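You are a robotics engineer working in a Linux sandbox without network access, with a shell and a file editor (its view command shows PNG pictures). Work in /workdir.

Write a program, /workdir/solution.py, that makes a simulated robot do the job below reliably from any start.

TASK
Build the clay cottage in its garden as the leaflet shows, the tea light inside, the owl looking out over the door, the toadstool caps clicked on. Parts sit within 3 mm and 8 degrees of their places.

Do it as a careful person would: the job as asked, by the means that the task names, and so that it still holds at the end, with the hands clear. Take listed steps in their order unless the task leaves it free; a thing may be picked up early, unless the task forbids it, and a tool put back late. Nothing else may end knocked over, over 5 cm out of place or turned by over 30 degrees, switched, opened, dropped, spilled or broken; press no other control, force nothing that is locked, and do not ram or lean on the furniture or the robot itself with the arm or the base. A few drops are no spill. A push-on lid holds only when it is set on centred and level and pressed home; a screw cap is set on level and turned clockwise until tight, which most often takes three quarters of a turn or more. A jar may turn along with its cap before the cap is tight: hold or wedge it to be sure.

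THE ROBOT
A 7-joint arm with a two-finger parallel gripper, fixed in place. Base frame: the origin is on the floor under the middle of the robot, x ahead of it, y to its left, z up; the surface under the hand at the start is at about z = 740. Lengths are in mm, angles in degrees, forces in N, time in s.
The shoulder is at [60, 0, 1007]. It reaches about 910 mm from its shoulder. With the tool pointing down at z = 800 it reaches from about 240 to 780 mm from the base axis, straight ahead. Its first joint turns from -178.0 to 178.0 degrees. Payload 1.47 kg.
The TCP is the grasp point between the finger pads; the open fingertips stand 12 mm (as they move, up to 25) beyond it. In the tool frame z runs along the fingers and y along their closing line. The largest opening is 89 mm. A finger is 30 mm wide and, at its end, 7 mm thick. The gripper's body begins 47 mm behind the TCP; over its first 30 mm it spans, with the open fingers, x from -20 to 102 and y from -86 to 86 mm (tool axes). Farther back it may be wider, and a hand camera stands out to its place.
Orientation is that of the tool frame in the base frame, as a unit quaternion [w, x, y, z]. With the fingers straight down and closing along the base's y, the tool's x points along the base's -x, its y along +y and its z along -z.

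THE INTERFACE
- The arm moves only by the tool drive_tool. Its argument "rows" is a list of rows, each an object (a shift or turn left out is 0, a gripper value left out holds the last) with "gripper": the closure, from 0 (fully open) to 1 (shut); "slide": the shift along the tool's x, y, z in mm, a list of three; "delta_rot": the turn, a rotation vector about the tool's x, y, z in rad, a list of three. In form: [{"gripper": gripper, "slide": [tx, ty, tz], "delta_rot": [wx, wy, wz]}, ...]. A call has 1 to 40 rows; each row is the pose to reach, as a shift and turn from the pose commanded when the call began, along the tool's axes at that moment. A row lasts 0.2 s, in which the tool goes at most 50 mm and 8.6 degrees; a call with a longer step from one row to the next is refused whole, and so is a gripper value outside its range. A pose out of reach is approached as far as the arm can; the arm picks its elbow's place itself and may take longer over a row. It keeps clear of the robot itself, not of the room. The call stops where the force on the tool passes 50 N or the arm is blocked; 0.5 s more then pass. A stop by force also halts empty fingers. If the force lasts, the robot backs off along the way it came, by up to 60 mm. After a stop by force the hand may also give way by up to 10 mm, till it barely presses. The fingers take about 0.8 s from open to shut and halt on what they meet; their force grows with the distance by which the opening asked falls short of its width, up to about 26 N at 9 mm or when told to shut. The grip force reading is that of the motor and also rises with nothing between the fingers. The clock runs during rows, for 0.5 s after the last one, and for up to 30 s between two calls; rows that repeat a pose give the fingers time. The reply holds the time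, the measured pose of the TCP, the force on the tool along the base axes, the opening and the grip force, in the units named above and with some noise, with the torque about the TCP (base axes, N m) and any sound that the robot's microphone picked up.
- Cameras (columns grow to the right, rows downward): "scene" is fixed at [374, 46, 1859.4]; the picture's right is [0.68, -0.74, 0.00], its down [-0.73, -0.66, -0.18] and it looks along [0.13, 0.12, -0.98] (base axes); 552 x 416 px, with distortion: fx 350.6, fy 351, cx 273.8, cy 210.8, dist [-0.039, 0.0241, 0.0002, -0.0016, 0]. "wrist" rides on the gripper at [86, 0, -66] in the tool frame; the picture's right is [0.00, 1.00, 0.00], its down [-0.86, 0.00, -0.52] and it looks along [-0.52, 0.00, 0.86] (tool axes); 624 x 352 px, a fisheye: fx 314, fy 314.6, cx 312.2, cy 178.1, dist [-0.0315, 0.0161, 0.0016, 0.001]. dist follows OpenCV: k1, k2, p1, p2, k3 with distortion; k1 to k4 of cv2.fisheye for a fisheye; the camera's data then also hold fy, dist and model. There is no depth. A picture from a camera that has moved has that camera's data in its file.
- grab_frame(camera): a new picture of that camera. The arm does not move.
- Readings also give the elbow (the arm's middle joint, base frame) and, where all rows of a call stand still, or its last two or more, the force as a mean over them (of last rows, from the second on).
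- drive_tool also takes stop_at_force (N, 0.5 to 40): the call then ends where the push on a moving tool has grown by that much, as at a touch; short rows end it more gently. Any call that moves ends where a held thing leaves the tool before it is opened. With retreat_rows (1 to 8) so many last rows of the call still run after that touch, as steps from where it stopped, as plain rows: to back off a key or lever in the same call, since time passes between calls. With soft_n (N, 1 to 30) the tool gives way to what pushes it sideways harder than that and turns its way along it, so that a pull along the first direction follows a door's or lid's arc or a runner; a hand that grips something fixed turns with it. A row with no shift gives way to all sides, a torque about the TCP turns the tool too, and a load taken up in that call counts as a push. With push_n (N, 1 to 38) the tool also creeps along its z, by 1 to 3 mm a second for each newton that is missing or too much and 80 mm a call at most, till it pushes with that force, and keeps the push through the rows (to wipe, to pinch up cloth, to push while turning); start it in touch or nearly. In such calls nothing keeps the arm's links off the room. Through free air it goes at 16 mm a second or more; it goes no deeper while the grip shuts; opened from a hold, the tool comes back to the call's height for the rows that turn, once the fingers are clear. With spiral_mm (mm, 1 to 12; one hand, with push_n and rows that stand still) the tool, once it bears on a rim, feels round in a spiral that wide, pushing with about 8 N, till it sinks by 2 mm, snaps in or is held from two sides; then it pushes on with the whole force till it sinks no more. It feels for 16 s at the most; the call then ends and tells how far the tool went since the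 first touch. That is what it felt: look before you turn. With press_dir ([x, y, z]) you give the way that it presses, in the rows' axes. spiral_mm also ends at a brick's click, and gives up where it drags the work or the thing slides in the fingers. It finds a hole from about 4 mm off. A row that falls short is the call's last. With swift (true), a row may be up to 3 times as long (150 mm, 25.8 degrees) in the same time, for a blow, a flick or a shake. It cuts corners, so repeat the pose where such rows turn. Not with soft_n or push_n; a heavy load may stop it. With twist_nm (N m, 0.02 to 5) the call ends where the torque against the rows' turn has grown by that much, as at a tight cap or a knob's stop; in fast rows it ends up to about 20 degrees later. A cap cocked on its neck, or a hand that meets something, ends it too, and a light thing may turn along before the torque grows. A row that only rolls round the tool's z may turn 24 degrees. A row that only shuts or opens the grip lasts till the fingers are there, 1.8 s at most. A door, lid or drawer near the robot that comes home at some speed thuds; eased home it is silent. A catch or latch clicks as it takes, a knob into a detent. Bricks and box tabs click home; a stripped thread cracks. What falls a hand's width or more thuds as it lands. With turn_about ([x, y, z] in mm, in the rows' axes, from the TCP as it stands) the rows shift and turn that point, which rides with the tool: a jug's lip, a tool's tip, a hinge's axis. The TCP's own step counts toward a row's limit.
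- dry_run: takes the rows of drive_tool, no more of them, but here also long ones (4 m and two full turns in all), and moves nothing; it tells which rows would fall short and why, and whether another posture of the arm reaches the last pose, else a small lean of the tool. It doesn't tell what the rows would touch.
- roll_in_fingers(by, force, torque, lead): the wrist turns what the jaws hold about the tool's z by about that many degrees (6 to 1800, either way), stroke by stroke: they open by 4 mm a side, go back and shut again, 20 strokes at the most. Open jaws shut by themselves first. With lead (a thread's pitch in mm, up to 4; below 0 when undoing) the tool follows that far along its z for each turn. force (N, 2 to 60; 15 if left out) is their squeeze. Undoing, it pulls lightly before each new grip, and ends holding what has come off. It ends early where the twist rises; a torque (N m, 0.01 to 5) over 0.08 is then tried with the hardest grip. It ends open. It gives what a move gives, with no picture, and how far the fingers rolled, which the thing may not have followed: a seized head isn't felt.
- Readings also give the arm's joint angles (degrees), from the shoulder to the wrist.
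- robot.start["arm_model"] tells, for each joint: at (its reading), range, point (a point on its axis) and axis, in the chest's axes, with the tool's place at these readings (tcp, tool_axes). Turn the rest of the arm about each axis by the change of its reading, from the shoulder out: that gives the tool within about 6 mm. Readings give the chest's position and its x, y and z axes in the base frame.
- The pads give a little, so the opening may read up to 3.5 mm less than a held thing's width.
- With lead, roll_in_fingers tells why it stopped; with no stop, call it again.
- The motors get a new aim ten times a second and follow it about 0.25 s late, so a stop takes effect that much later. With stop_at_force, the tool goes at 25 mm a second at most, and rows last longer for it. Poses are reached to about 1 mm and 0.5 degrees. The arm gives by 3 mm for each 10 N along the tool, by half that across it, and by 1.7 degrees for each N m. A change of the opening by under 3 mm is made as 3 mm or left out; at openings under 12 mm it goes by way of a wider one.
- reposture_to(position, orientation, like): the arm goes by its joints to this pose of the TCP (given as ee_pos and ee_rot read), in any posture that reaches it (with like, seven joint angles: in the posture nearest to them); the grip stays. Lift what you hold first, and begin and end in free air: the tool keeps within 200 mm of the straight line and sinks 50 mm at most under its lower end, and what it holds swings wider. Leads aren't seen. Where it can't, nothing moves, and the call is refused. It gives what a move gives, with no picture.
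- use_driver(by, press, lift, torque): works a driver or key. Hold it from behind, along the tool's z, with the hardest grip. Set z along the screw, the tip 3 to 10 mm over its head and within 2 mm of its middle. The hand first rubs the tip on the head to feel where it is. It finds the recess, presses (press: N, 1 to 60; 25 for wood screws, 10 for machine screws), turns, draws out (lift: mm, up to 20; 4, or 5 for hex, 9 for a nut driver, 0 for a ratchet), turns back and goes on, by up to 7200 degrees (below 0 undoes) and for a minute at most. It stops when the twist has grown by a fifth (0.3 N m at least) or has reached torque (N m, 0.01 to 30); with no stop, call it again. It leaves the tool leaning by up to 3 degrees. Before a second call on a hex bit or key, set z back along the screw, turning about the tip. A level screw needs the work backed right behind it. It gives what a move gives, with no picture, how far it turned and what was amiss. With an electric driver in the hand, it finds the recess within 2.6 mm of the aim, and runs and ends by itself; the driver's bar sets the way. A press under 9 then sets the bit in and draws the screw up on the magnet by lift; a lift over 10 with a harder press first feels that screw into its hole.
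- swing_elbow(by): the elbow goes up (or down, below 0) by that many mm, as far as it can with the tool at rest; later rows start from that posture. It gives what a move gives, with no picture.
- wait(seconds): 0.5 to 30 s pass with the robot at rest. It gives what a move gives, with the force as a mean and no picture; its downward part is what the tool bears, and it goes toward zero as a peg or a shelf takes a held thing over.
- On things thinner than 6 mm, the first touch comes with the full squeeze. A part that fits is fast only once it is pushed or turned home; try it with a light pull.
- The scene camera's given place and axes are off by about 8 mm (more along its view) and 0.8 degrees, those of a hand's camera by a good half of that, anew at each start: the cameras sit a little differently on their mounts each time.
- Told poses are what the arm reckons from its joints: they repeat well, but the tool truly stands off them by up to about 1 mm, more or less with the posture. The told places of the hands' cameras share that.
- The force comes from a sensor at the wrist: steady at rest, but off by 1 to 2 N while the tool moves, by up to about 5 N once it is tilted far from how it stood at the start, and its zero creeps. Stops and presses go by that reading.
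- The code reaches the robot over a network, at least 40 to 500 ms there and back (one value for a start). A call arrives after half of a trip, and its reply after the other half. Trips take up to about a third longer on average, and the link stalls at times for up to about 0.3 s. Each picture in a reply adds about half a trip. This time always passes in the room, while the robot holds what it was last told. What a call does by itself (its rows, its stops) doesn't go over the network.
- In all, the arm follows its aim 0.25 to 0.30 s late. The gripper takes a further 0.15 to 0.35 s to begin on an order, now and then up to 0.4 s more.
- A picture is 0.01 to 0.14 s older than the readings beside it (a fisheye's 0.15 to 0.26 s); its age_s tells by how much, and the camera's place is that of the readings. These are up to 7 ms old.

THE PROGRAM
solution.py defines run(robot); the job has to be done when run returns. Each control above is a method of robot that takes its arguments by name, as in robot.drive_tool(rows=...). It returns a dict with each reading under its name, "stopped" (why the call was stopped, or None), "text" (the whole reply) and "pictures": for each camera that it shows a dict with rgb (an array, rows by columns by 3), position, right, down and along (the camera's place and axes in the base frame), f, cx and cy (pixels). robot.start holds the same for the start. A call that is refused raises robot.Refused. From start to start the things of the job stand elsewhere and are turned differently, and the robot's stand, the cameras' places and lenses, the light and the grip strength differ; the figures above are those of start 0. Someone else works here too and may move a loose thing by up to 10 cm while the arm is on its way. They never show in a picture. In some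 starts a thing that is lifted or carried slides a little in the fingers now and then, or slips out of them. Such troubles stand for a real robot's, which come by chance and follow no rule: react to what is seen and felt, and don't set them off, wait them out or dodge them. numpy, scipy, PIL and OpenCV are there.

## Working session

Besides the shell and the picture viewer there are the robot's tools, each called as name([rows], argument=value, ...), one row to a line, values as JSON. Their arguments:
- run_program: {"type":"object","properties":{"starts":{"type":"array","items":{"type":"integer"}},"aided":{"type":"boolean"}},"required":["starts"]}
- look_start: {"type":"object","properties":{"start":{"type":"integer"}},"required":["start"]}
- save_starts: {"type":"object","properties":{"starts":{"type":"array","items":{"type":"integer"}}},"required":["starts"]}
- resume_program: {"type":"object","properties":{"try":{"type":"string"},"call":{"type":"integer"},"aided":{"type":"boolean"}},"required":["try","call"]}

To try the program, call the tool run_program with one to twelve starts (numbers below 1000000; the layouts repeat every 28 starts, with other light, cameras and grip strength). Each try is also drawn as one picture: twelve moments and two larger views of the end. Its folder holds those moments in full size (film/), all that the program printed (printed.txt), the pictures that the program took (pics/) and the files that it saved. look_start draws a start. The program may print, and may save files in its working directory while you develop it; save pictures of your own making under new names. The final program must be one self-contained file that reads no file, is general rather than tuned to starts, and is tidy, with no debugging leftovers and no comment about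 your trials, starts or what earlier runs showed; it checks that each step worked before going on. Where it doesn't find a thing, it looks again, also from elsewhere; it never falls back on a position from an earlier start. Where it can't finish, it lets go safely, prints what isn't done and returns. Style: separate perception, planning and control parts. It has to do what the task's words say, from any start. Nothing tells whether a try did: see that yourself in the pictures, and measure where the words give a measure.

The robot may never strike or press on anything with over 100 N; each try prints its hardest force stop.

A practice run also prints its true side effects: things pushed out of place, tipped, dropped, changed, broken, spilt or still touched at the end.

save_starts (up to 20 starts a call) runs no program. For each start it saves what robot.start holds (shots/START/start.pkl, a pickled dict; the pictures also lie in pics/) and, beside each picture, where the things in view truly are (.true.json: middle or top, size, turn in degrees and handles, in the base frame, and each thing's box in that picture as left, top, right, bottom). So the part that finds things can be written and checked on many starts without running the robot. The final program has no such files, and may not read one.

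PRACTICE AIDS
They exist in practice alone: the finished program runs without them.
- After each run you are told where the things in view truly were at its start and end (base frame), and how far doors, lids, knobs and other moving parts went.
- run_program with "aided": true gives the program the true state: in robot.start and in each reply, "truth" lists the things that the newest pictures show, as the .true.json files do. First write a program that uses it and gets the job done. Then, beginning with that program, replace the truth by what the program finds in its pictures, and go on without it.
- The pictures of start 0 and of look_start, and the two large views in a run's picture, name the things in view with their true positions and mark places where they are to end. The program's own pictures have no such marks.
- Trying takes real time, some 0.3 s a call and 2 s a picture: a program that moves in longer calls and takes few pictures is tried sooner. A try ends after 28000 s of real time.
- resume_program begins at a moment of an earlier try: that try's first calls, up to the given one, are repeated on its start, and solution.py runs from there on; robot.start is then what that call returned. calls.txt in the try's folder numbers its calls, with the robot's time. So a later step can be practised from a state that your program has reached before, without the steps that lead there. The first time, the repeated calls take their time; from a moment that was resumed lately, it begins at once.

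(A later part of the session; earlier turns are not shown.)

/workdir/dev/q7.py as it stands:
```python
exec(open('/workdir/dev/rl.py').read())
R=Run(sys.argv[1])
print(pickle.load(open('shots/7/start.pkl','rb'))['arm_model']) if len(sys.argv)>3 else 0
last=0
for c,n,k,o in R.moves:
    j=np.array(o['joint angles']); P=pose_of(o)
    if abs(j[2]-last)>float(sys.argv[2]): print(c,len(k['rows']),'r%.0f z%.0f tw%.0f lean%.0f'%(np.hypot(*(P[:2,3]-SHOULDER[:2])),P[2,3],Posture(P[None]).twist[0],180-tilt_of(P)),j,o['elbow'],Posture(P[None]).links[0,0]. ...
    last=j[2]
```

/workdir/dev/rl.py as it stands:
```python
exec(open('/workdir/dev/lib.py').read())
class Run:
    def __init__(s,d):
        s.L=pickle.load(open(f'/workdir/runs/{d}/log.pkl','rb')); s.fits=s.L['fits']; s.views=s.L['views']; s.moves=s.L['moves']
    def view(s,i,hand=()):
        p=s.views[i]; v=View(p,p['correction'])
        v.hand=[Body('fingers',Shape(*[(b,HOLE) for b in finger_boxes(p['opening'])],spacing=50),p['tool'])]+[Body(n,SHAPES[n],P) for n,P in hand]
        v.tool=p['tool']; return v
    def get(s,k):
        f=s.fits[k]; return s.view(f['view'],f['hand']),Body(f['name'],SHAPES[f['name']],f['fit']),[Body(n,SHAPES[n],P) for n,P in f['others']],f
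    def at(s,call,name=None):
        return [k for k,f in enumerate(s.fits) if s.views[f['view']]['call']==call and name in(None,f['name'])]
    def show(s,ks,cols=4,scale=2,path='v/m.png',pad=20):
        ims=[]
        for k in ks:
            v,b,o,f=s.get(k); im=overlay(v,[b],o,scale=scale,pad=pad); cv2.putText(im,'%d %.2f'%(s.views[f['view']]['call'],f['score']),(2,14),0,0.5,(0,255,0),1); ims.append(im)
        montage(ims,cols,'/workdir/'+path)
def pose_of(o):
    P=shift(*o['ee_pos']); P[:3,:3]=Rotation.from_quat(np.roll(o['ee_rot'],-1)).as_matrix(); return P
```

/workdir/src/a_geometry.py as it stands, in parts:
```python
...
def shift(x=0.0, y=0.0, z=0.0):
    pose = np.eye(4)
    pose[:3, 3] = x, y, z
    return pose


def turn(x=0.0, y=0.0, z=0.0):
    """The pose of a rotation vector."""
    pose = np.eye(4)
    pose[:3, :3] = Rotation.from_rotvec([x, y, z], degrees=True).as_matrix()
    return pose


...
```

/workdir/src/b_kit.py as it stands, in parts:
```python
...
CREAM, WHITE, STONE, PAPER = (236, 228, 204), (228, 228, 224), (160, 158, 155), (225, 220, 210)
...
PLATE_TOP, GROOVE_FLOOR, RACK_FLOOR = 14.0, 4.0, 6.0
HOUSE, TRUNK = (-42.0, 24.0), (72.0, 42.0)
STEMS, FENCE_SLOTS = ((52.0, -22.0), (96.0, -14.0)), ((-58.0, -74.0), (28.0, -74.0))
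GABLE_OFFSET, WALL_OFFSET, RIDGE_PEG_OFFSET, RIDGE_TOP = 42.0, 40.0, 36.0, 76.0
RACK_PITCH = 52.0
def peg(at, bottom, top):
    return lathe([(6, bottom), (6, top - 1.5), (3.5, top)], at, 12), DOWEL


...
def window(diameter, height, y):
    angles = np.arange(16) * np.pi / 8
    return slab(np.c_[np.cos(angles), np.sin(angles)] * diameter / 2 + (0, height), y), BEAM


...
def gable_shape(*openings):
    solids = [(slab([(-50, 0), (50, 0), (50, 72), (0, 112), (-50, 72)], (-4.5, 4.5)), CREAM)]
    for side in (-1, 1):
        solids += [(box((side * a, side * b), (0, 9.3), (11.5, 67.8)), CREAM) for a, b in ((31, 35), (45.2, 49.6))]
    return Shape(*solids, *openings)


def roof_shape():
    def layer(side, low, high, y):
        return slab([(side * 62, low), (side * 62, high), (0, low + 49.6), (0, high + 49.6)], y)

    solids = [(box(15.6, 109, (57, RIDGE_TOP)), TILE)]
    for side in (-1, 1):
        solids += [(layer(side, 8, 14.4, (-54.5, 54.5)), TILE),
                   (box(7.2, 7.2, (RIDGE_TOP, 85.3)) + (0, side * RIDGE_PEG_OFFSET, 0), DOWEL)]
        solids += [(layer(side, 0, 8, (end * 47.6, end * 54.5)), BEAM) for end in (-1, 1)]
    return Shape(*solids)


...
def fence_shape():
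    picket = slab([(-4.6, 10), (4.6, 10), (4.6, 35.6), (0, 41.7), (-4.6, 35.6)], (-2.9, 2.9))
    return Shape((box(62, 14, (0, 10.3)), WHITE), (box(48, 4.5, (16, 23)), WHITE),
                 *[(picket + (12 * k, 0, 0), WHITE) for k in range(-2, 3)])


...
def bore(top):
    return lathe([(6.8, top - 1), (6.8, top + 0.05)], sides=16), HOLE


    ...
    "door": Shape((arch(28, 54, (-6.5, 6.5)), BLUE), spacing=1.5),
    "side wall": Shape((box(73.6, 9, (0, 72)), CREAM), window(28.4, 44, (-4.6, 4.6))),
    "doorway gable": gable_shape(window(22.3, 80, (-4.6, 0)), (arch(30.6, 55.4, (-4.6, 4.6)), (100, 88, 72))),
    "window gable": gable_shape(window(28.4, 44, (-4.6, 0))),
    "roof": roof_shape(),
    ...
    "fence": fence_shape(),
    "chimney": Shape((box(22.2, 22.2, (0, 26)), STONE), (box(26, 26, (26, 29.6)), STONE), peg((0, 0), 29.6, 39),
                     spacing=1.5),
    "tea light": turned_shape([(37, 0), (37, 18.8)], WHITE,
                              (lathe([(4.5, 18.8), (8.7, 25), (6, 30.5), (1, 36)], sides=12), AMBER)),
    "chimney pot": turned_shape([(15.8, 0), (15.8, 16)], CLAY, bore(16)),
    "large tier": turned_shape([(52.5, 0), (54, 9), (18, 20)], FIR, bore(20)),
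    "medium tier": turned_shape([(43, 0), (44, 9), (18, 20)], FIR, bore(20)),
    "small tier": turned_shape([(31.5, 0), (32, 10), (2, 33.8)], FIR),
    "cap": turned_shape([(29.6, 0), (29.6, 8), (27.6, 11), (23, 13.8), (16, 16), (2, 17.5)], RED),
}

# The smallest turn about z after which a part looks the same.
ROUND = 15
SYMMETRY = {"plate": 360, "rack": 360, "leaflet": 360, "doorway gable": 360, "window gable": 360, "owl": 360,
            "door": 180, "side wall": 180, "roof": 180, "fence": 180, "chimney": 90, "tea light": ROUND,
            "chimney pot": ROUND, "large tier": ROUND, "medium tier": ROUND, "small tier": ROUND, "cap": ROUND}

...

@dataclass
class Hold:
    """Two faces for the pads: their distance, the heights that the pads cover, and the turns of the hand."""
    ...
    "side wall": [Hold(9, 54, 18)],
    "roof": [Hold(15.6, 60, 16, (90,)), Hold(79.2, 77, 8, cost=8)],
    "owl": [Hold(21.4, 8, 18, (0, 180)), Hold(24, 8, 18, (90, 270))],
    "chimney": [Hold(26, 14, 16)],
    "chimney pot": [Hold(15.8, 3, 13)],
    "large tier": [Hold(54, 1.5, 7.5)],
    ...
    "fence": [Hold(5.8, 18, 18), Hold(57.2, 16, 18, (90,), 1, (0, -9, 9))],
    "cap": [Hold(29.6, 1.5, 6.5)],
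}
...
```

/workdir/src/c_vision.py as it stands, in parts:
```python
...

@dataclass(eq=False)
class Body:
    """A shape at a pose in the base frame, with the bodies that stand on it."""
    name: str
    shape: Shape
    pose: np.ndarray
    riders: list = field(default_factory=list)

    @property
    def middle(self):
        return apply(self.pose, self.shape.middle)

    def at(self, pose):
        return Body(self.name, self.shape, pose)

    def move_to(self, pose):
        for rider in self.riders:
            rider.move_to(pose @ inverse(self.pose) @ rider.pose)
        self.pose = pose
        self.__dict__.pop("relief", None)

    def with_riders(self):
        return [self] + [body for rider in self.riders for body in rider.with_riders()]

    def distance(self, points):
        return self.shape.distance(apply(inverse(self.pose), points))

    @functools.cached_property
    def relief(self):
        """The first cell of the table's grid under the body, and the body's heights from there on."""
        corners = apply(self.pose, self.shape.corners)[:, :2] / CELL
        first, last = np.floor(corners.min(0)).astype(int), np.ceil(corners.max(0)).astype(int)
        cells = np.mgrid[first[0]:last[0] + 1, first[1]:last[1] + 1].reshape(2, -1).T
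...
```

View /workdir/v/m.png

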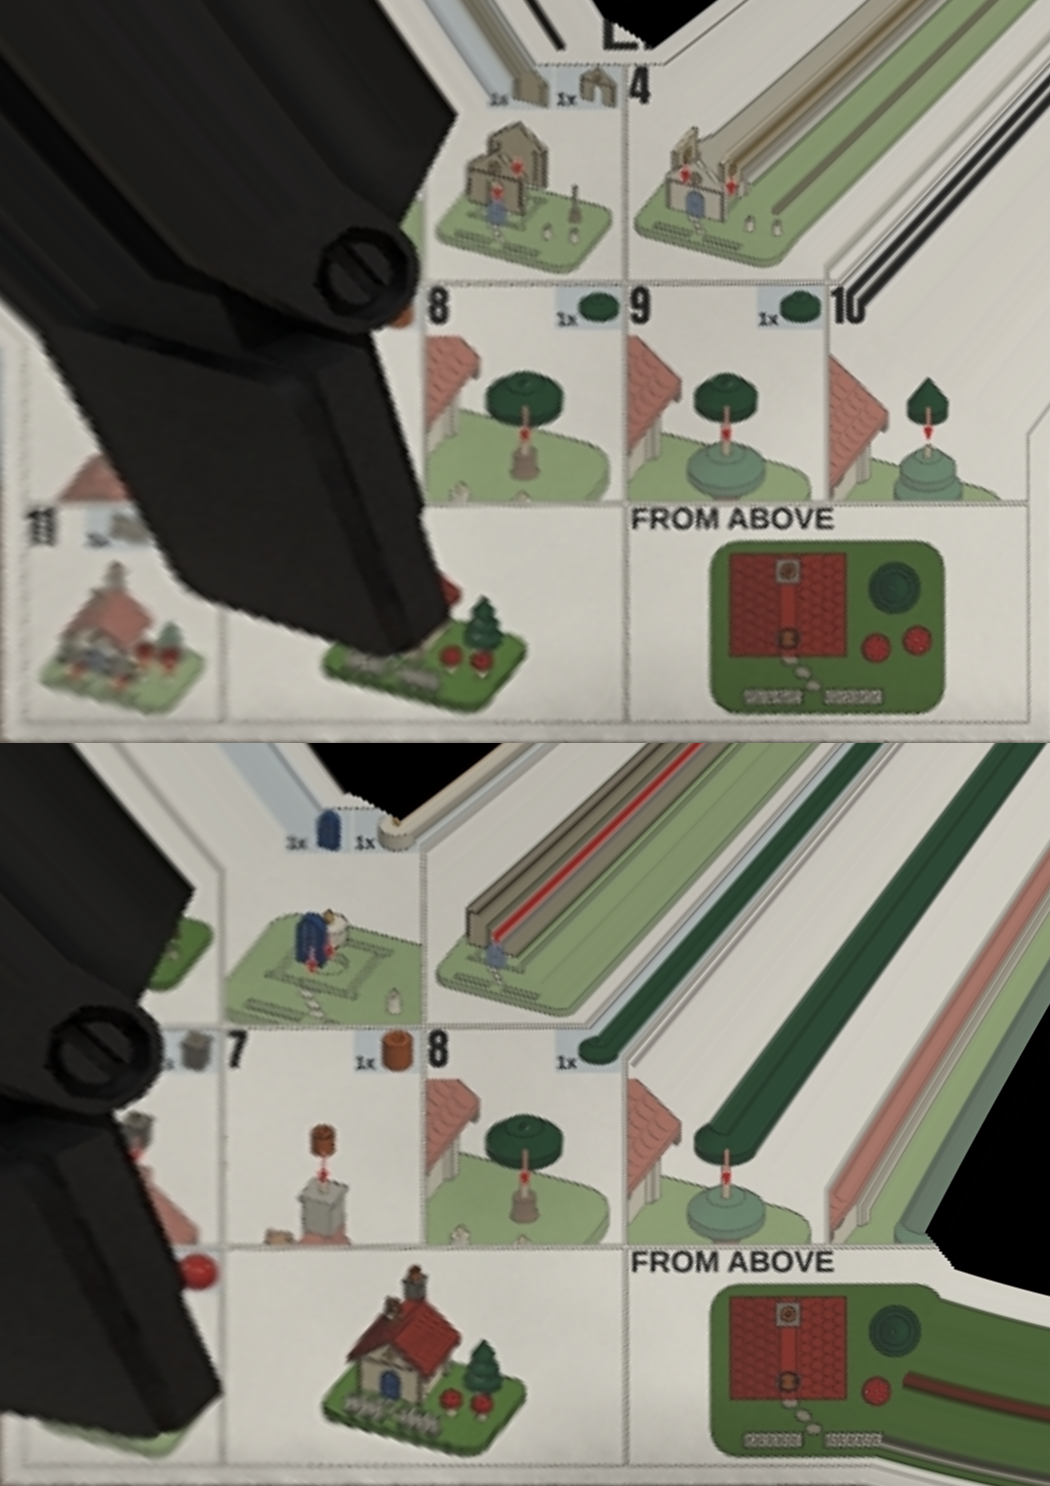

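```bash
cd /workdir && python3 dev/q7.py 010_start7 6 | head -70; cat > /tmp/q.py <<'E'
exec(open('/workdir/dev/rl.py').read())
R=Run('010_start7')
for c,n,k,o in R.moves:
    if c in (654,655,656,696,697,698): print(c,{a:b for a,b in k.items() if a!='rows'},len(k['rows']),o,'\n')
E
python3 /tmp/q.py; cat runs/011_start7/solution.py runs/011_start7/printed.txt | cut -c1-400
```

```text
1 8 r420 z1130 tw161 lean0 [-42.1 -10.8  20.  101.    3.7  89.2 157.5] [66.8, 17.9, 1304.0] [  60.   -0. 1305.]
2 40 r520 z1130 tw0 lean31 [ 38.1 -21.6  44.1 117.   23.6  49.1 -16.6] [-20.1, -16.0, 1293.0] [  60.  -24. 1304.]
5 12 r520 z1130 tw-0 lean31 [ 21.1 -18.   33.7 117.2  16.4  47.7 -11.8] [4.1, 9.9, 1299.1] [  48.  -20. 1304.]
7 12 r520 z1130 tw0 lean31 [  6.1 -15.8  21.1 117.5   8.8  46.4  -6.2] [25.0, 15.0, 1302.1] [  40.  -12. 1304.]
9 12 r520 z1130 tw-0 lean31 [ -8.  -14.8   7.  117.6   3.4  46.1  -2.4] [37.0, 10.1, 1304.1] [  36.    0. 1304.]
11 12 r520 z1130 tw-0 lean31 [-22.4 -14.8  -6.8 117.6  -2.8  46.2   1.9] [34.8, 4.1, 1303.8] [  39.   12. 1304.]
13 12 r520 z1130 tw-0 lean31 [-40.1 -15.6 -17.7 117.6  -7.3  46.4   5. ] [26.0, 7.1, 1303.0] [  48.   21. 1304.]
15 35 r483 z1130 tw-127 lean0 [  16.8    2.5   20.7   87.4   -1.    90.2 -125.7] [113.8, 35.9, 1298.0] [ 111.   38. 1298.]
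18 15 r490 z913 tw-76 lean25 [  7.2   4.6  13.1 124.3  31.4  50.1 -98.4] [132.1, 21.0, 1295.1] [ 135.   22. 1294.]
28 15 r482 z913 tw126 lean0 [ 31.8   5.6  -1.7 119.5   0.4  54.6 126.2] [129.9, 40.9, 1292.9] [ 130.   40. 1294.]
30 21 r326 z913 tw-7 lean0 [ 27.1 -25.5 -16.7 149.8  -8.5  55.1   0.1] [-4.9, -49.7, 1293.1] [ -13.  -12. 1295.]
40 12 r540 z904 tw4 lean0 [ 38.8  16.8  -9.3 106.5   3.2  56.8   1.5] [170.1, 78.0, 1273.0] [ 176.   68. 1273.]
50 26 r569 z835 tw-152 lean0 [  15.9   28.1   14.7  102.8   -9.    50.2 -145.8] [231.9, 62.9, 1241.8] [ 219.   87. 1243.]
57 15 r520 z808 tw-30 lean10 [ 35.8  27.   -5.6 107.   -2.9  54.5 -27.8] [209.0, 100.9, 1244.1] [ 213.   94. 1244.]
59 15 r516 z808 tw41 lean25 [ 68.9  18.6 -35.8 135.6 -24.1   9.4  59.3] [137.1, 114.0, 1271.0] [ 163.   81. 1274.]
63 15 r542 z808 tw89 lean10 [ 44.3  26.5 -15.8 110.4  23.6  46.3  73. ] [195.9, 113.0, 1246.8] [ 213.   82. 1249.]
65 14 r580 z809 tw154 lean20 [ 55.9  50.5 -31.   74.1  14.1  78.4 146. ] [224.8, 196.1, 1159.2] [ 260.  147. 1172.]
69 40 r295 z886 tw-83 lean0 [ 75.4 -30.2 -15.9 158.  -10.3  51.5 -74.3] [48.0, -104.0, 1286.0] [  11.  -83. 1289.]
79 21 r545 z930 tw8 lean0 [ 58.6  17.9 -26.9 102.6   9.   61.7   1.9] [150.1, 101.9, 1271.1] [ 168.   75. 1274.]
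89 27 r572 z849 tw-151 lean0 [  31.9   26.5    1.5  101.6   -1.    51.6 -150.6] [210.1, 94.8, 1246.1] [ 208.   97. 1246.]
96 15 r527 z820 tw-30 lean10 [ 50.1  28.2 -16.7 104.2   3.4  57.3 -32.1] [189.0, 131.0, 1240.8] [ 206.  106. 1243.]
98 15 r505 z820 tw42 lean25 [ 86.6  17.2 -46.9 138.1 -16.5  10.1  54.3] [105.0, 119.1, 1276.2] [ 142.   80. 1282.]
102 15 r546 z820 tw89 lean10 [ 59.6  28.3 -28.8 108.4  31.   50.7  68.2] [172.8, 141.9, 1243.0] [ 205.   92. 1250.]
104 14 r584 z820 tw154 lean20 [ 65.5  54.1 -41.3  71.2  22.   82.4 142. ] [199.1, 223.0, 1146.9] [ 248.  163. 1171.]
108 40 r455 z920 tw-83 lean0 [ 64.9   0.4  -5.3 124.7  -0.1  54.9 -82.6] [86.8, 47.0, 1300.1] [  87.   47. 1300.]
128 27 r562 z917 tw-151 lean0 [  24.4   20.1   10.4   99.6   -3.8   60.6 -148.5] [192.0, 70.1, 1264.0] [ 184.   82. 1265.]
135 15 r540 z870 tw-30 lean10 [ 42.   25.7  -7.1  97.8  -1.9  65.5 -28.5] [194.1, 112.1, 1247.9] [ 200.  103. 1249.]
137 15 r507 z870 tw40 lean25 [ 58.4   5.5 -19.5 135.2 -33.7  22.3  64.3] [115.2, 57.2, 1294.1] [ 118.   56. 1294.]
143 14 r581 z870 tw153 lean20 [ 58.6  46.6 -30.3  69.4  11.4  86.2 146.2] [209.9, 195.0, 1175.0] [ 241.  155. 1185.]
147 16 r504 z920 tw95 lean0 [ 71.2   9.4 -14.6 113.9   2.8  57.   93. ] [103.9, 87.9, 1288.2] [ 113.   83. 1288.]
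156 14 r539 z982 tw-1 lean0 [ 48.8  13.6 -25.7  99.    6.5  68.5  -5.4] [152.9, 71.0, 1281.0] [ 163.   50. 1282.]
166 25 r556 z918 tw-151 lean0 [  28.3   18.8   -3.5  101.     1.3   60.2 -151.6] [189.0, 65.0, 1267.0] [ 191.   61. 1267.]
173 15 r534 z870 tw-29 lean10 [ 46.2  26.2 -21.7  99.1   4.7  65.4 -32.5] [193.9, 111.1, 1248.0] [ 210.   81. 1251.]
176 15 r519 z896 tw37 lean25 [ 63.5   4.8 -33.6 132.1 -26.2  25.7  56.4] [116.1, 48.1, 1295.1] [ 121.   42. 1295.]
183 14 r557 z870 tw152 lean20 [ 60.7  45.7 -44.5  78.6  19.   83.9 140.2] [207.0, 188.0, 1184.8] [ 247.  115. 1208.]
187 40 r347 z913 tw-84 lean3 [ 81.5 -21.9 -23.2 146.5  -6.7  53.6 -78.9] [70.9, -66.9, 1297.1] [  31.  -43. 1300.]
198 14 r581 z950 tw-87 lean3 [ 59.2  26.6 -37.9  90.3  20.4  69.6 -99.9] [174.0, 128.1, 1249.8] [ 199.   76. 1259.]
211 14 r622 z900 tw-152 lean0 [  47.1   35.8  -26.3   81.7   16.7   66.5 -161.6] [220.0, 138.0, 1216.8] [ 241.   95. 1224.]
219 15 r563 z903 tw-31 lean10 [ 66.7  37.  -47.9  87.6  21.2  75.5 -44. ] [176.9, 172.0, 1220.0] [ 217.   96. 1241.]
223 15 r522 z904 tw40 lean25 [118.8  27.6 -82.3 130.7  23.8  27.6  22.5] [37.1, 148.9, 1262.7] [ 116.   49. 1295.]
224 8 r522 z819 tw43 lean25 [ 99.9  31.1 -59.1 132.7  31.7  14.9  19. ] [74.2, 179.9, 1244.0] [ 157.   83. 1276.]
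226 8 r522 z899 tw40 lean25 [117.9  27.8 -81.2 131.1  24.6  26.7  22. ] [39.2, 151.0, 1263.1] [ 118.   51. 1295.]
227 15 r581 z899 tw90 lean10 [ 73.4  41.1 -60.9  92.4  47.1  74.2  61.6] [164.1, 190.0, 1211.0] [ 213.   78. 1250.]
235 40 r399 z888 tw-85 lean3 [104.4 -10.9 -46.7 139.1  -6.4  48.2 -79.9] [102.1, -9.9, 1301.8] [  68.   12. 1304.]
246 12 r501 z950 tw-87 lean3 [ 86.5  13.  -61.3 111.5  16.3  63.  -98.7] [111.9, 88.0, 1287.0] [ 135.   41. 1292.]
258 10 r514 z876 tw-122 lean0 [  73.8   21.2  -49.5  113.9   20.1   53.7 -136.4] [137.1, 120.9, 1268.0] [ 169.   58. 1278.]
272 15 r501 z875 tw87 lean10 [ 83.4  25.1 -62.2 115.4  37.7  59.7  61.1] [123.0, 139.9, 1262.1] [ 165.   50. 1281.]
279 25 r689 z915 tw-10 lean0 [ 29.1  56.2 -34.2  46.6  28.   83.5 -19.9] [308.1, 104.0, 1133.9] [ 315.   67. 1145.]
288 18 r542 z955 tw-87 lean0 [ 51.1  15.4 -23.3 100.9   6.5  65.  -91. ] [154.2, 84.0, 1277.0] [ 166.   62. 1278.]
305 15 r541 z920 tw-30 lean10 [ 60.7  26.7 -35.   93.4  10.2  73.1 -36.5] [168.9, 132.9, 1250.1] [ 196.   88. 1257.]
307 15 r502 z919 tw38 lean25 [ 82.   -1.8 -45.7 133.7 -31.8  30.7  60.6] [101.1, 22.1, 1300.7] [  96.   31. 1301.]
313 14 r575 z919 tw152 lean20 [ 65.7  51.4 -54.   65.6  26.2  95.7 137.4] [201.1, 209.1, 1165.9] [ 244.  136. 1198.]
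326 10 r609 z951 tw67 lean0 [ 22.   38.4 -51.2  79.7  29.9  76.2  50.1] [268.0, 39.9, 1216.1] [ 241.  -43. 1240.]
327 20 r544 z950 tw7 lean0 [ 59.2  16.8 -28.3 100.6   8.7  64.8   1.6] [147.9, 98.1, 1274.1] [ 165.   71. 1276.]
337 27 r573 z966 tw-152 lean0 [  39.2   20.1   -8.    91.3    2.9   68.7 -153.4] [181.0, 88.9, 1264.1] [ 186.   80. 1265.]
344 15 r522 z940 tw-31 lean10 [ 54.8  19.4 -23.3  97.1   2.4  73.4 -32.8] [159.0, 104.8, 1267.0] [ 175.   81. 1269.]
350 15 r545 z940 tw91 lean10 [ 59.7  17.8 -30.3 101.8  20.8  64.8  77. ] [149.9, 101.0, 1272.0] [ 170.   68. 1275.]
352 14 r583 z940 tw152 lean20 [ 60.3  47.2 -38.1  59.4  15.4  97.5 143.9] [208.0, 195.0, 1176.0] [ 239.  153. 1189.]
375 25 r567 z964 tw-152 lean0 [  38.    19.3  -15.5   93.4    5.5   67.9 -155.4] [182.9, 77.9, 1266.8] [ 190.   61. 1268.]
378 14 r541 z935 tw-98 lean25 [  30.    20.7  -21.2   98.2   32.8   73.3 -119.7] [199.0, 58.1, 1264.0] [ 206.   24. 1265.]
382 15 r518 z940 tw-31 lean10 [ 54.   19.6 -31.   98.2   4.7  73.3 -34.8] [165.1, 98.1, 1268.2] [ 181.   64. 1271.]
384 15 r482 z940 tw39 lean25 [ 52.2  -7.2 -17.3 136.1 -31.4  34.8  61.7] [80.1, 1.1, 1303.9] [  74.   12. 1304.]
388 15 r540 z940 tw91 lean10 [ 48.4  16.3 -25.8 102.9  18.7  64.3  78.3] [162.0, 79.8, 1275.0] [ 175.   51. 1277.]
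391 14 r575 z951 tw151 lean20 [ 51.7  43.4 -34.1  62.2  11.5  96.8 145.1] [228.0, 164.1, 1189.9] [ 251.  123. 1200.]
394 9 r265 z808 tw-2 lean0 [ 59.  -30.3 -48.2 167.3 -36.   39.7  23.5] [32.9, -121.1, 1278.1] [  -1.  -21. 1298.]
402 10 r288 z975 tw-2 lean0 [ 60.9 -45.7 -33.6 147.  -24.3  74.9  22.1] [-1.9, -171.0, 1242.9] [ -68.  -44. 1272.]
403 12 r538 z975 tw-0 lean0 [ 71.1  19.  -51.4  99.4  15.8  69.2 -11.1] [140.1, 106.0, 1273.3] [ 163.   52. 1281.]
413 25 r570 z972 tw-152 lean0 [  48.1   21.2  -28.2   91.3   10.5   70.  -158.6] [178.1, 95.2, 1263.1] [ 192.   61. 1267.]
420 15 r514 z952 tw-32 lean10 [ 66.8  21.5 -46.5  98.1   9.8  75.2 -38.6] [151.1, 114.9, 1266.1] [ 176.   61. 1275.]
426 15 r539 z951 tw92 lean10 [ 71.5  21.4 -52.8 101.5  28.7  68.9  72.4] [142.8, 116.0, 1267.7] [ 170.   51. 1279.]
654 {'stop_at_force': 3} 16 {'stopped': "stopped in row 14: the force on the tool changed by as much as was asked; the commanded pose now lies on the row's line, as far along as the tool got", 'text': "time_s: 1575.8\nee_pos: [387.0, 244.9, 800.2]\nee_rot: [0.0, 0.523, 0.853, -0.001]\nforce: [0.0, -0.3, 1.0]\ntorque: [-0.03, -0.01, -0.01]\nopening: 29.7\ngrasp_force: 27.8\njoint angles: [139.9, -26.3, -104.5, 138.8, -40.2, 41.8, -50.9]\nelbow: [201.1, -51.9, 1264.1]\njoints allow a turn about the tool's z of: [240.0, -140.0]\nchest position: [0.0, 0.2, 1007.1]\nchest axes: [[1.0, 0.0, 0.0], [0.0, 1.0, 0.0], [0.0, 0.0, 1.0]]\nstopped in row 14: the force on the tool changed by as much as was asked; the commanded pose now lies on the row's line, as far along as the tool got", 'time_s': 1575.8, 'ee_pos': [387.0, 244.9, 800.2], 'ee_rot': [0.0, 0.523, 0.853, -0.001], 'force': [0.0, -0.3, 1.0], 'torque': [-0.03, -0.01, -0.01], 'opening': 29.7, 'grasp_force': 27.8, 'joint angles':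 [139.9, -26.3, -104.5, 138.8, -40.2, 41.8, -50.9], 'elbow': [201.1, -51.9, 1264.1], "joints allow a turn about the tool's z of": [240.0, -140.0], 'chest position': [0.0, 0.2, 1007.1], 'chest axes': [[1.0, 0.0, 0.0], [0.0, 1.0, 0.0], [0.0, 0.0, 1.0]], 'stopped in row 14': "the force on the tool changed by as much as was asked; the commanded pose now lies on the row's line, as far along as the tool got"} 

655 {'push_n': 25} 8 {'stopped': None, 'text': "time_s: 1578.3\nee_pos: [386.9, 245.4, 793.3]\nee_rot: [0.0, 0.522, 0.853, -0.002]\nforce: [-5.7, -6.6, 22.2]\nmean force: [-4.72, -5.22, 19.39]\ntorque: [-0.16, 0.15, 0.0]\nopening: 28.8\ngrasp_force: 28.3\njoint angles: [142.2, -27.0, -106.9, 138.6, -41.6, 41.2, -49.8]\nelbow: [207.1, -50.1, 1261.1]\njoints allow a turn about the tool's z of: [240.0, -140.0]\nchest position: [-0.4, -0.1, 1007.1]\nchest axes: [[1.0, 0.0, 0.0004], [0.0, 1.0, 0.0003], [-0.0004, -0.0003, 1.0]]\nheard: snap", 'time_s': 1578.3, 'ee_pos': [386.9, 245.4, 793.3], 'ee_rot': [0.0, 0.522, 0.853, -0.002], 'force': [-5.7, -6.6, 22.2], 'mean force': [-4.72, -5.22, 19.39], 'torque': [-0.16, 0.15, 0.0], 'opening': 28.8, 'grasp_force': 28.3, 'joint angles': [142.2, -27.0, -106.9, 138.6, -41.6, 41.2, -49.8], 'elbow': [207.1, -50.1, 1261.1], "joints allow a turn about the tool's z of": [240.0, -140.0], 'chest position': [-0.4, -0.1, 1007.1], 'chest axes': [[1.0, 0.0, 0.0004], [0.0, 1.0, 0.0003], [-0.0004, -0.0003, 1.0]], 'heard': 'snap'} 

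656 {} 2 {'stopped': None, 'text': "time_s: 1580.4\nee_pos: [387.5, 246.0, 793.3]\nee_rot: [0.0, 0.522, 0.853, -0.002]\nforce: [-0.1, 0.0, 0.4]\nmean force: [-0.29, -0.55, 0.72]\ntorque: [-0.05, -0.01, 0.0]\nopening: 36.8\ngrasp_force: 0.0\njoint angles: [142.1, -27.1, -106.9, 138.6, -41.6, 41.2, -49.9]\nelbow: [206.9, -51.2, 1261.0]\njoints allow a turn about the tool's z of: [240.0, -140.0]\nchest position: [0.0, 0.2, 1007.1]\nchest axes: [[1.0, 0.0, 0.0], [0.0, 1.0, 0.0], [0.0, 0.0, 1.0]]", 'time_s': 1580.4, 'ee_pos': [387.5, 246.0, 793.3], 'ee_rot': [0.0, 0.522, 0.853, -0.002], 'force': [-0.1, 0.0, 0.4], 'mean force': [-0.29, -0.55, 0.72], 'torque': [-0.05, -0.01, 0.0], 'opening': 36.8, 'grasp_force': 0.0, 'joint angles': [142.1, -27.1, -106.9, 138.6, -41.6, 41.2, -49.9], 'elbow': [206.9, -51.2, 1261.0], "joints allow a turn about the tool's z of": [240.0, -140.0], 'chest position': [0.0, 0.2, 1007.1], 'chest axes': [[1.0, 0.0, 0.0], [0.0, 1.0, 0.0], [0.0, 0.0, 1.0]]} 

696 {} 35 {'stopped': None, 'text': "time_s: 1668.6\nee_pos: [421.9, 269.1, 881.0]\nee_rot: [0.001, -0.363, 0.932, 0.005]\nforce: [0.1, 0.1, 0.2]\ntorque: [-0.05, 0.02, -0.01]\nopening: 28.8\ngrasp_force: 27.7\njoint angles: [175.2, -3.7, -138.4, 128.9, -2.6, 48.1, 175.7]\nelbow: [120.9, 30.0, 1297.0]\nout of reach, approached as far as the arm can: row 8 (row 8: joint 1, 7 at its end (1 is at the shoulder); short by 4.0 mm and 1.0 degrees)\njoints allow a turn about the tool's z of: [0.0, -360.0]\nchest position: [0.0, 0.2, 1007.1]\nchest axes: [[1.0, 0.0, 0.0], [0.0, 1.0, 0.0], [0.0, 0.0, 1.0]]", 'time_s': 1668.6, 'ee_pos': [421.9, 269.1, 881.0], 'ee_rot': [0.001, -0.363, 0.932, 0.005], 'force': [0.1, 0.1, 0.2], 'torque': [-0.05, 0.02, -0.01], 'opening': 28.8, 'grasp_force': 27.7, 'joint angles': [175.2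, -3.7, -138.4, 128.9, -2.6, 48.1, 175.7], 'elbow': [120.9, 30.0, 1297.0], 'out of reach, approached as far as the arm can': 'row 8 (row 8: joint 1, 7 at its end (1 is at the shoulder); short by 4.0 mm and 1.0 degrees)', "joints allow a turn about the tool's z of": [0.0, -360.0], 'chest position': [0.0, 0.2, 1007.1], 'chest axes': [[1.0, 0.0, 0.0], [0.0, 1.0, 0.0], [0.0, 0.0, 1.0]]} 

697 {'stop_at_force': 3} 40 {'stopped': None, 'text': "time_s: 1672.7\nee_pos: [423.6, 269.8, 868.5]\nee_rot: [0.002, -0.367, 0.93, 0.01]\nforce: [0.0, 0.0, 0.3]\ntorque: [-0.04, 0.01, -0.01]\nopening: 28.8\ngrasp_force: 28.3\njoint angles: [174.6, -5.5, -138.0, 129.7, -3.6, 45.7, 175.8]\nelbow: [130.0, 29.0, 1295.1]\nout of reach, approached as far as the arm can: row 16 (row 16: joint 1, 7 at its end (1 is at the shoulder); short by 3.0 mm and 1.0 degrees)\njoints allow a turn about the tool's z of: [0.0, -360.0]\nchest position: [0.0, 0.2, 1007.1]\nchest axes: [[1.0, 0.0, 0.0], [0.0, 1.0, 0.0], [0.0, 0.0, 1.0]]", 'time_s': 1672.7, 'ee_pos': [423.6, 269.8, 868.5], 'ee_rot': [0.002, -0.367, 0.93, 0.01], 'force': [0.0, 0.0, 0.3], 'torque': [-0.04, 0.01, -0.01], 'opening': 28.8, 'grasp_force': 28.3, 'joint angles': [174.6, -5.5, -138.0, 129.7, -3.6, 45.7, 175.8], 'elbow': [130.0, 29.0, 1295.1], 'out of reach, approached as far as the arm can': 'row 16 (row 16: joint 1, 7 at its end (1 is at the shoulder); short by 3.0 mm and 1.0 degrees)', "joints allow a turn about the tool's z of": [0.0, -360.0], 'chest position': [0.0, 0.2, 1007.1], 'chest axes': [[1.0, 0.0, 0.0], [0.0, 1.0, 0.0], [0.0, 0.0, 1.0]]} 

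698 {'stop_at_force': 3} 40 {'stopped': None, 'text': "time_s: 1673.9\nee_pos: [422.7, 269.2, 861.3]\nee_rot: [0.001, -0.367, 0.93, 0.015]\nforce: [0.2, -0.1, 0.3]\ntorque: [-0.04, 0.03, -0.01]\nopening: 28.8\ngrasp_force: 28.1\njoint angles: [174.2, -6.3, -137.9, 130.3, -3.8, 44.5, 175.7]\nelbow: [134.1, 27.9, 1294.0]\nout of reach, approached as far as the arm can: row 1 (row 1: joint 1, 7 at its end (1 is at the shoulder); short by 19.0 mm and 1.0 degrees)\njoints allow a turn about the tool's z of: [0.0, -360.0]\nchest position: [0.0, 0.2, 1007.1]\nchest axes: [[1.0, 0.0, 0.0], [0.0, 1.0, 0.0], [0.0, 0.0, 1.0]]", 'time_s': 1673.9, 'ee_pos': [422.7, 269.2, 861.3], 'ee_rot': [0.001, -0.367, 0.93, 0.015], 'force': [0.2, -0.1, 0.3], 'torque': [-0.04, 0.03, -0.01], 'opening': 28.8, 'grasp_force': 28.1, 'joint angles': [174.2, -6.3, -137.9, 130.3, -3.8, 44.5, 175.7], 'elbow': [134.1, 27.9, 1294.0], 'out of reach, approached as far as the arm can': 'row 1 (row 1: joint 1, 7 at its end (1 is at the shoulder); short by 19.0 mm and 1.0 degrees)', "joints allow a turn about the tool's z of": [0.0, -360.0], 'chest position': [0.0, 0.2, 1007.1], 'chest axes': [[1.0, 0.0, 0.0], [0.0, 1.0, 0.0], [0.0, 0.0, 1.0]]} 

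import numpy as np
def run(robot):
    def p(t,o): print(t,o['time_s'],o['ee_pos'],o['ee_rot'],o['joint angles'],o['elbow'],o['stopped'],o['text'].split('\n')[-1][:150])
    p('start',robot.start)
    for by in (20,100,100):
        try: p('swing',robot.swing_elbow(by=by))
        except robot.Refused as e: print('refused',e)
    o=robot.wait(seconds=0.5)
    az=np.degrees(np.arctan2(o['ee_pos'][1],o['ee_pos'][0]-60))
    P=list(o['ee_pos']); P[2]+=100
    try: p('repost',robot.reposture_to(position=P,orientation=o['ee_rot'],like=[az,10,0,110,0,60,-150]))
    except robot.Refused as e: print('refused',e)
start 1102.3 [429.2, 196.2, 856.1] [0.002, 0.195, 0.981, 0.004] [121.6, -51.2, -85.5, 132.8, -57.4, 67.1, -88.0] [222.8, -165.1, 1194.0] None chest axes: [[1.0, 0.0, 0.0001], [0.0, 1.0, 0.0], [-0.0001, 0.0, 1.0]]
swing 1103.6 [429.5, 196.0, 856.1] [0.002, 0.196, 0.981, 0.004] [120.8, -45.1, -86.6, 133.4, -52.7, 62.4, -91.0] [210.0, -149.0, 1216.0] None chest axes: [[1.0, 0.0, 0.0], [0.0, 1.0, 0.0], [0.0, 0.0, 1.0]]
swing 1105.2 [429.4, 196.3, 856.4] [0.002, 0.197, 0.98, 0.004] [116.7, -13.0, -88.2, 137.0, -18.5, 44.4, -115.5] [136.0, -34.1, 1293.0] None chest axes: [[1.0, 0.0, 0.0], [0.0, 1.0, 0.0], [0.0, 0.0, 1.0]]
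swing 1106.5 [429.1, 196.6, 856.4] [0.002, 0.197, 0.98, 0.004] [113.7, -5.8, -85.6, 137.4, -8.3, 42.8, -123.1] [118.2, -2.1, 1299.0] None chest axes: [[1.0, 0.0, 0.0], [0.0, 1.0, 0.0], [0.0, 0.0, 1.0]]
repost 1110.8 [429.2, 196.4, 956.7] [0.002, 0.197, 0.98, 0.004] [20.6, -9.4, 7.0, 128.9, 1.5, 60.0, -130.6] [60.9, 7.0, 1305.0] None chest axes: [[1.0, 0.0, 0.0], [0.0, 1.0, 0.0], [0.0, 0.0, 1.0]]
```

```bash
cd /workdir && cat dev/t_find2.py; ls runs/006_start7 runs/009_start7; grep -n "gripped\|tea light\|==" runs/009_start7/notes.txt | head -20 | cut -c1-200
```

```text
exec(open('/workdir/dev/t_plan.py').read().split("if __name__")[0])
MOUNT=np.eye(4); MOUNT[:3,:3]=Rotation.from_matrix(np.array([[0,1,0],[-0.8551,0,-0.5185],[-0.5185,0,0.8551]]).T).as_matrix(); MOUNT[:3,3]=86.5,0,-66.2
FING=Shape(*[(b,(30,30,30)) for b in finger_boxes(88)])
for s in eval(sys.argv[1]):
    L=pickle.load(open(f'runs/006_start{s}/log.pkl','rb')); B=layout(s)
    V=[View(p) for p in L[1:7]]
    for v in V: v.hand=[Body('hand',FING,v.told@inverse(MOUNT))]
    t=time.time()
    M=[ColourMap(v,tone_of(TABLE_COLOUR)) for v in V]
    r=search('plate',M,[],most=2); plate=r[0].body
    def rep(name,r):
        out=[]
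        for x in r[:4]:
            e=min([(np.linalg.norm(b.pose[:2,3]-x.body.pose[:2,3]),abs(wrap((yaw_of(b.pose)-yaw_of(x.body.pose))*360/SYMMETRY[name]))*SYMMETRY[name]/360) for b in B if b.name==name] or [(-1,0)])
            out.append('%.2f[%.0f %.0f]'%(x.score,*e) if e[0]>=0 and e[0]<15 else '%.2f@%.0f,%.0f,%.0f'%(x.score,*x.body.pose[:2,3],yaw_of(x.body.pose)))
        print(s,name,'%.1fs'%(time.time()-t),*out)
    rep('plate',r)
    near=[m.view for m in M]
    corr,pose=calibrate_camera(V,plate,np.eye(4)); corr,pose=calibrate_camera(V,plate.at(pose),corr); plate=plate.at(pose); print(difference(np.eye(4),corr))
    M=[ColourMap(v,table_tone(V,plate)) for v in V]
    known=[plate]
    for name in ['leaflet',]:
        t=time.time(); r=search_leaflet(M,known) if name=='leaflet' else search(name,M,known); rep(name,r)
        known+=[x.body for x in r[:2 if name in('fence','cap') else 1]]
        if name=='rack': known+=[b for b in B if b.name in('door','side wall','doorway gable','window gable')]
    f=fit_body(V,known[1],[],(20,20,5,5,1,5)); print(difference(known[1].pose,f.pose),f.score)
    ims=[]
    for v in V:
        im=v.rgb[:,:,::-1].astype(np.uint8).copy()
        for b in known:
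            for p in Edges(v,b,[o for o in known if o is not b],3,most=3000).pixels: cv2.circle(im,tuple((p*16).astype(int)),8,(0,255,255),-1,cv2.LINE_AA,4)
        ims.append(im)
    montage(ims[1:5],2,f'v/f{s}.png')
runs/006_start7:
calls.txt
film
film.png
log.pkl
pics
printed.txt
solution.py

runs/009_start7:
calls.txt
film
film.png
log.pkl
notes.txt
pics
printed.txt
solution.py
6:[29] tea light [0.78, 0.29, 0.22, 0.21, 0.2, 0.12]
12:[29] == tea light 0.0 37 0
13:[32] refit tea light [ 0.04 -0.09  0.    0.   -0.   -0.  ] 0.94 140
14:[36] gripped 0.0 37 [ 0.  -0.2  0.5] [-0.17  0.19 -0.13 -0.    0.   -0.03] [-0.17  0.19 -0.23 -0.    0.   -0.03]
15:[41] refit tea light [-0.17 -0.02 -0.01  0.   -0.   -0.  ] 0.03 91
19:[48] refit tea light [ 0.03 -1.05  0.05  0.07  0.03 -0.  ] 0.11 123
20:[48] refit tea light [ 0. -0.  0.  0.  0. -0.] 0.0 115
21:[48] == door 3.2 13 0
24:[56] gripped 12.9 13 [ 0.1 -0.1  0.4] [ 0.4   0.13  0.44  0.14 -0.04 -0.21] [ 0.32  0.2   0.34  0.14 -0.04 -0.21]
31:[68] == doorway gable 0.2 9 0
34:[75] gripped 9.2 9 [0.  0.  0.5] [ 0.18  0.43  0.2  -0.12 -0.07  0.21] [ 0.16  0.57 -0.1  -0.12 -0.07  0.21]
41:[88] == window gable 0.2 9 0
44:[95] gripped 8.7 9 [0.1 0.  0.2] [-0.77 -0.02  0.03  0.15  0.18 -0.1 ] [-0.83 -0.1  -0.17  0.15  0.18 -0.1 ]
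51:[107] == side wall 0.8 9 3
54:[114] gripped 8.7 9 [ 0.  -0.3  0.4] [ 0.03 -0.32 -0.19  0.1   0.01 -0.09] [-0.02 -0.4  -0.4   0.1   0.01 -0.09]
61:[129] == side wall 0.8 9 3
64:[137] gripped 8.7 9 [0.2 0.1 0.2] [-0.24 -0.02  0.29 -0.11 -0.28  0.05] [-0.32  0.04  0.29 -0.11 -0.28  0.05]
72:[153] == roof 0.2 15.6 0
74:[160] gripped 16.1 15.6 [0.2 0.4 0.1] [ 0.26 -0.29  0.13  0.07  0.12  0.05] [ 0.17 -0.33 -0.07  0.07  0.12  0.05]
81:[172] == owl 1.2 21.4 0
```

```bash
cd /workdir && cp -r src /tmp/src_ctx3 && python3 - <<'E'
import re
p='src/b_kit.py'; s=open(p).read()
def rep(a,b):
    global s
    assert s.count(a)==1,(a,s.count(a)); s=s.replace(a,b)
rep("42.0, 40.0, 36.0, 76.0","42.0, 40.0, 36.0, 76.5")
rep("(11.5, 67.8)), CREAM) for a, b in ((31, 35), (45.2, 49.6))]","(12, 68)), CREAM) for a, b in ((30.8, 34.9), (45.1, 49.3))]")
rep("layer(side, 8, 14.4, (-54.5, 54.5))","layer(side, 8.5, 14.8, (-54.5, 54.5))")
rep("box(7.2, 7.2, (RIDGE_TOP, 85.3))","box(7.4, 7.4, (RIDGE_TOP, 85.8))")
rep("layer(side, 0, 8, (end * 47.6, end * 54.5))","layer(side, 0, 8.5, (end * 47.8, end * 54.5))")
rep("(4.6, 35.6), (0, 41.7), (-4.6, 35.6)","(4.6, 35.8), (0, 42), (-4.6, 35.8)")
rep("box(62, 14, (0, 10.3))","box(62, 14, (0, 10.5))")
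rep("[(6.8, top - 1), (6.8, top + 0.05)]","[(7.2, top - 1), (7.2, top + 0.05)]")
rep("CREAM), window(28.4, 44, (-4.6, 4.6)))","CREAM), window(29, 44, (-4.6, 4.6)))")
rep("gable_shape(window(28.4, 44, (-4.6, 0)))","gable_shape(window(30, 48, (-4.6, 0)))")
rep("(box(22.2, 22.2, (0, 26)), STONE), (box(26, 26, (26, 29.6)), STONE), peg((0, 0), 29.6, 39),\n                     spacing=1.5)","(box(22, 22, (0, 26)), STONE), (box(26, 26, (26, 30)), STONE), peg((0, 0), 30, 39), spacing=1.5)")
rep("[(37, 0), (37, 18.8)]","[(37, 0), (37, 19)]"); rep("(4.5, 18.8)","(4.5, 19)")
rep("[(15.8, 0), (15.8, 16)]","[(16, 0), (16, 16)]")
rep("[(52.5, 0), (54, 9), (18, 20)]","[(54, 0), (54, 9), (18, 20)]")
rep("[(43, 0), (44, 9), (18, 20)]","[(44, 0), (44, 9), (18, 20)]")
rep("[(31.5, 0), (32, 10), (2, 33.8)]","[(32, 0), (32, 10), (2, 34)]")
rep("[(29.6, 0), (29.6, 8), (27.6, 11), (23, 13.8), (16, 16), (2, 17.5)]","[(30, 0), (30, 8.2), (27.6, 11), (23, 13.8), (16, 16), (2, 17.6)]")
rep("}\n\n\n\n# The smallest","}\n\n# The smallest")
rep('"chimney pot": [Hold(15.8, 3, 13)]','"chimney pot": [Hold(16, 3, 13)]')
rep('"cap": [Hold(29.6, 1.5, 6.5)]','"cap": [Hold(30, 1.5, 6.5)]')
rep("Hold(79.2, 77, 8, cost=8)","Hold(79.4, 77.5, 8, cost=8)")
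i=s.index("@dataclass\nclass Seat")
s=s[:i]+'''@dataclass(eq=False)
class Seat:
    """A part's place in the frame of what it sits on, and how far above it the part first meets its guides."""
    name: str
    host: str
    depth: float
    pose: np.ndarray
    clicks: bool = False


# In the leaflet's order.
SEATS = [
    Seat("tea light", "plate", 10, shift(*HOUSE, GROOVE_FLOOR)),
    Seat("door", "plate", 10, shift(*HOUSE, GROOVE_FLOOR) @ shift(y=-GABLE_OFFSET)),
    Seat("doorway gable", "plate", 54, shift(*HOUSE, GROOVE_FLOOR) @ shift(y=-GABLE_OFFSET)),
    Seat("window gable", "plate", 10, shift(*HOUSE, GROOVE_FLOOR) @ shift(y=GABLE_OFFSET) @ turn(z=180)),
    *[Seat("side wall", "plate", 84, shift(*HOUSE, GROOVE_FLOOR) @ shift(side * WALL_OFFSET) @ turn(z=90))
      for side in (-1, 1)],
    Seat("roof", "plate", 10, shift(*HOUSE, 58.4)),
    Seat("owl", "roof", 9.5, shift(0, -RIDGE_PEG_OFFSET, RIDGE_TOP)),
    Seat("chimney", "roof", 9.5, shift(0, RIDGE_PEG_OFFSET, RIDGE_TOP)),
    Seat("chimney pot", "chimney", 9, shift(z=30)),
    Seat("large tier", "plate", 50, shift(*TRUNK, 30)),
    Seat("medium tier", "plate", 30, shift(*TRUNK, 50)),
    Seat("small tier", "plate", 10, shift(*TRUNK, 70)),
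    *[Seat("cap", "plate", 7, shift(*stem, 32), clicks=True) for stem in STEMS],
    *[Seat("fence", "plate", 10, shift(*slot, GROOVE_FLOOR)) for slot in FENCE_SLOTS],
]
RACKED = [("door", 0), ("side wall", 1), ("side wall", 2), ("doorway gable", 3), ("window gable", 4)]
LOOSE = ["roof", "large tier", "medium tier", "small tier", "tea light", "fence", "fence", "cap", "cap", "owl",
         "chimney pot", "chimney"]
'''
open(p,'w').write(s)
E
python3 - <<'E'
import json,glob,collections
c=collections.Counter()
for s in range(28):
    n=set()
    for f in glob.glob(f'/workdir/shots/{s}/pics/*.true.json'):
        for t in json.load(open(f))['things']: n.add((t['name'],tuple(t['centre'])))
    for a,b in n: c[a]+=1
print(c)
E
```

```text
Counter({'cottage side wall': 56, 'picket fence': 56, 'electric tea light': 28, 'cottage roof': 28, 'little owl': 28, 'chimney': 28, 'window gable': 28, 'medium fir tier': 28, 'large fir tier': 28, 'doorway gable': 28, 'chimney pot': 28, 'small fir tier': 28, 'cottage door': 28, 'garden plate': 28})
```

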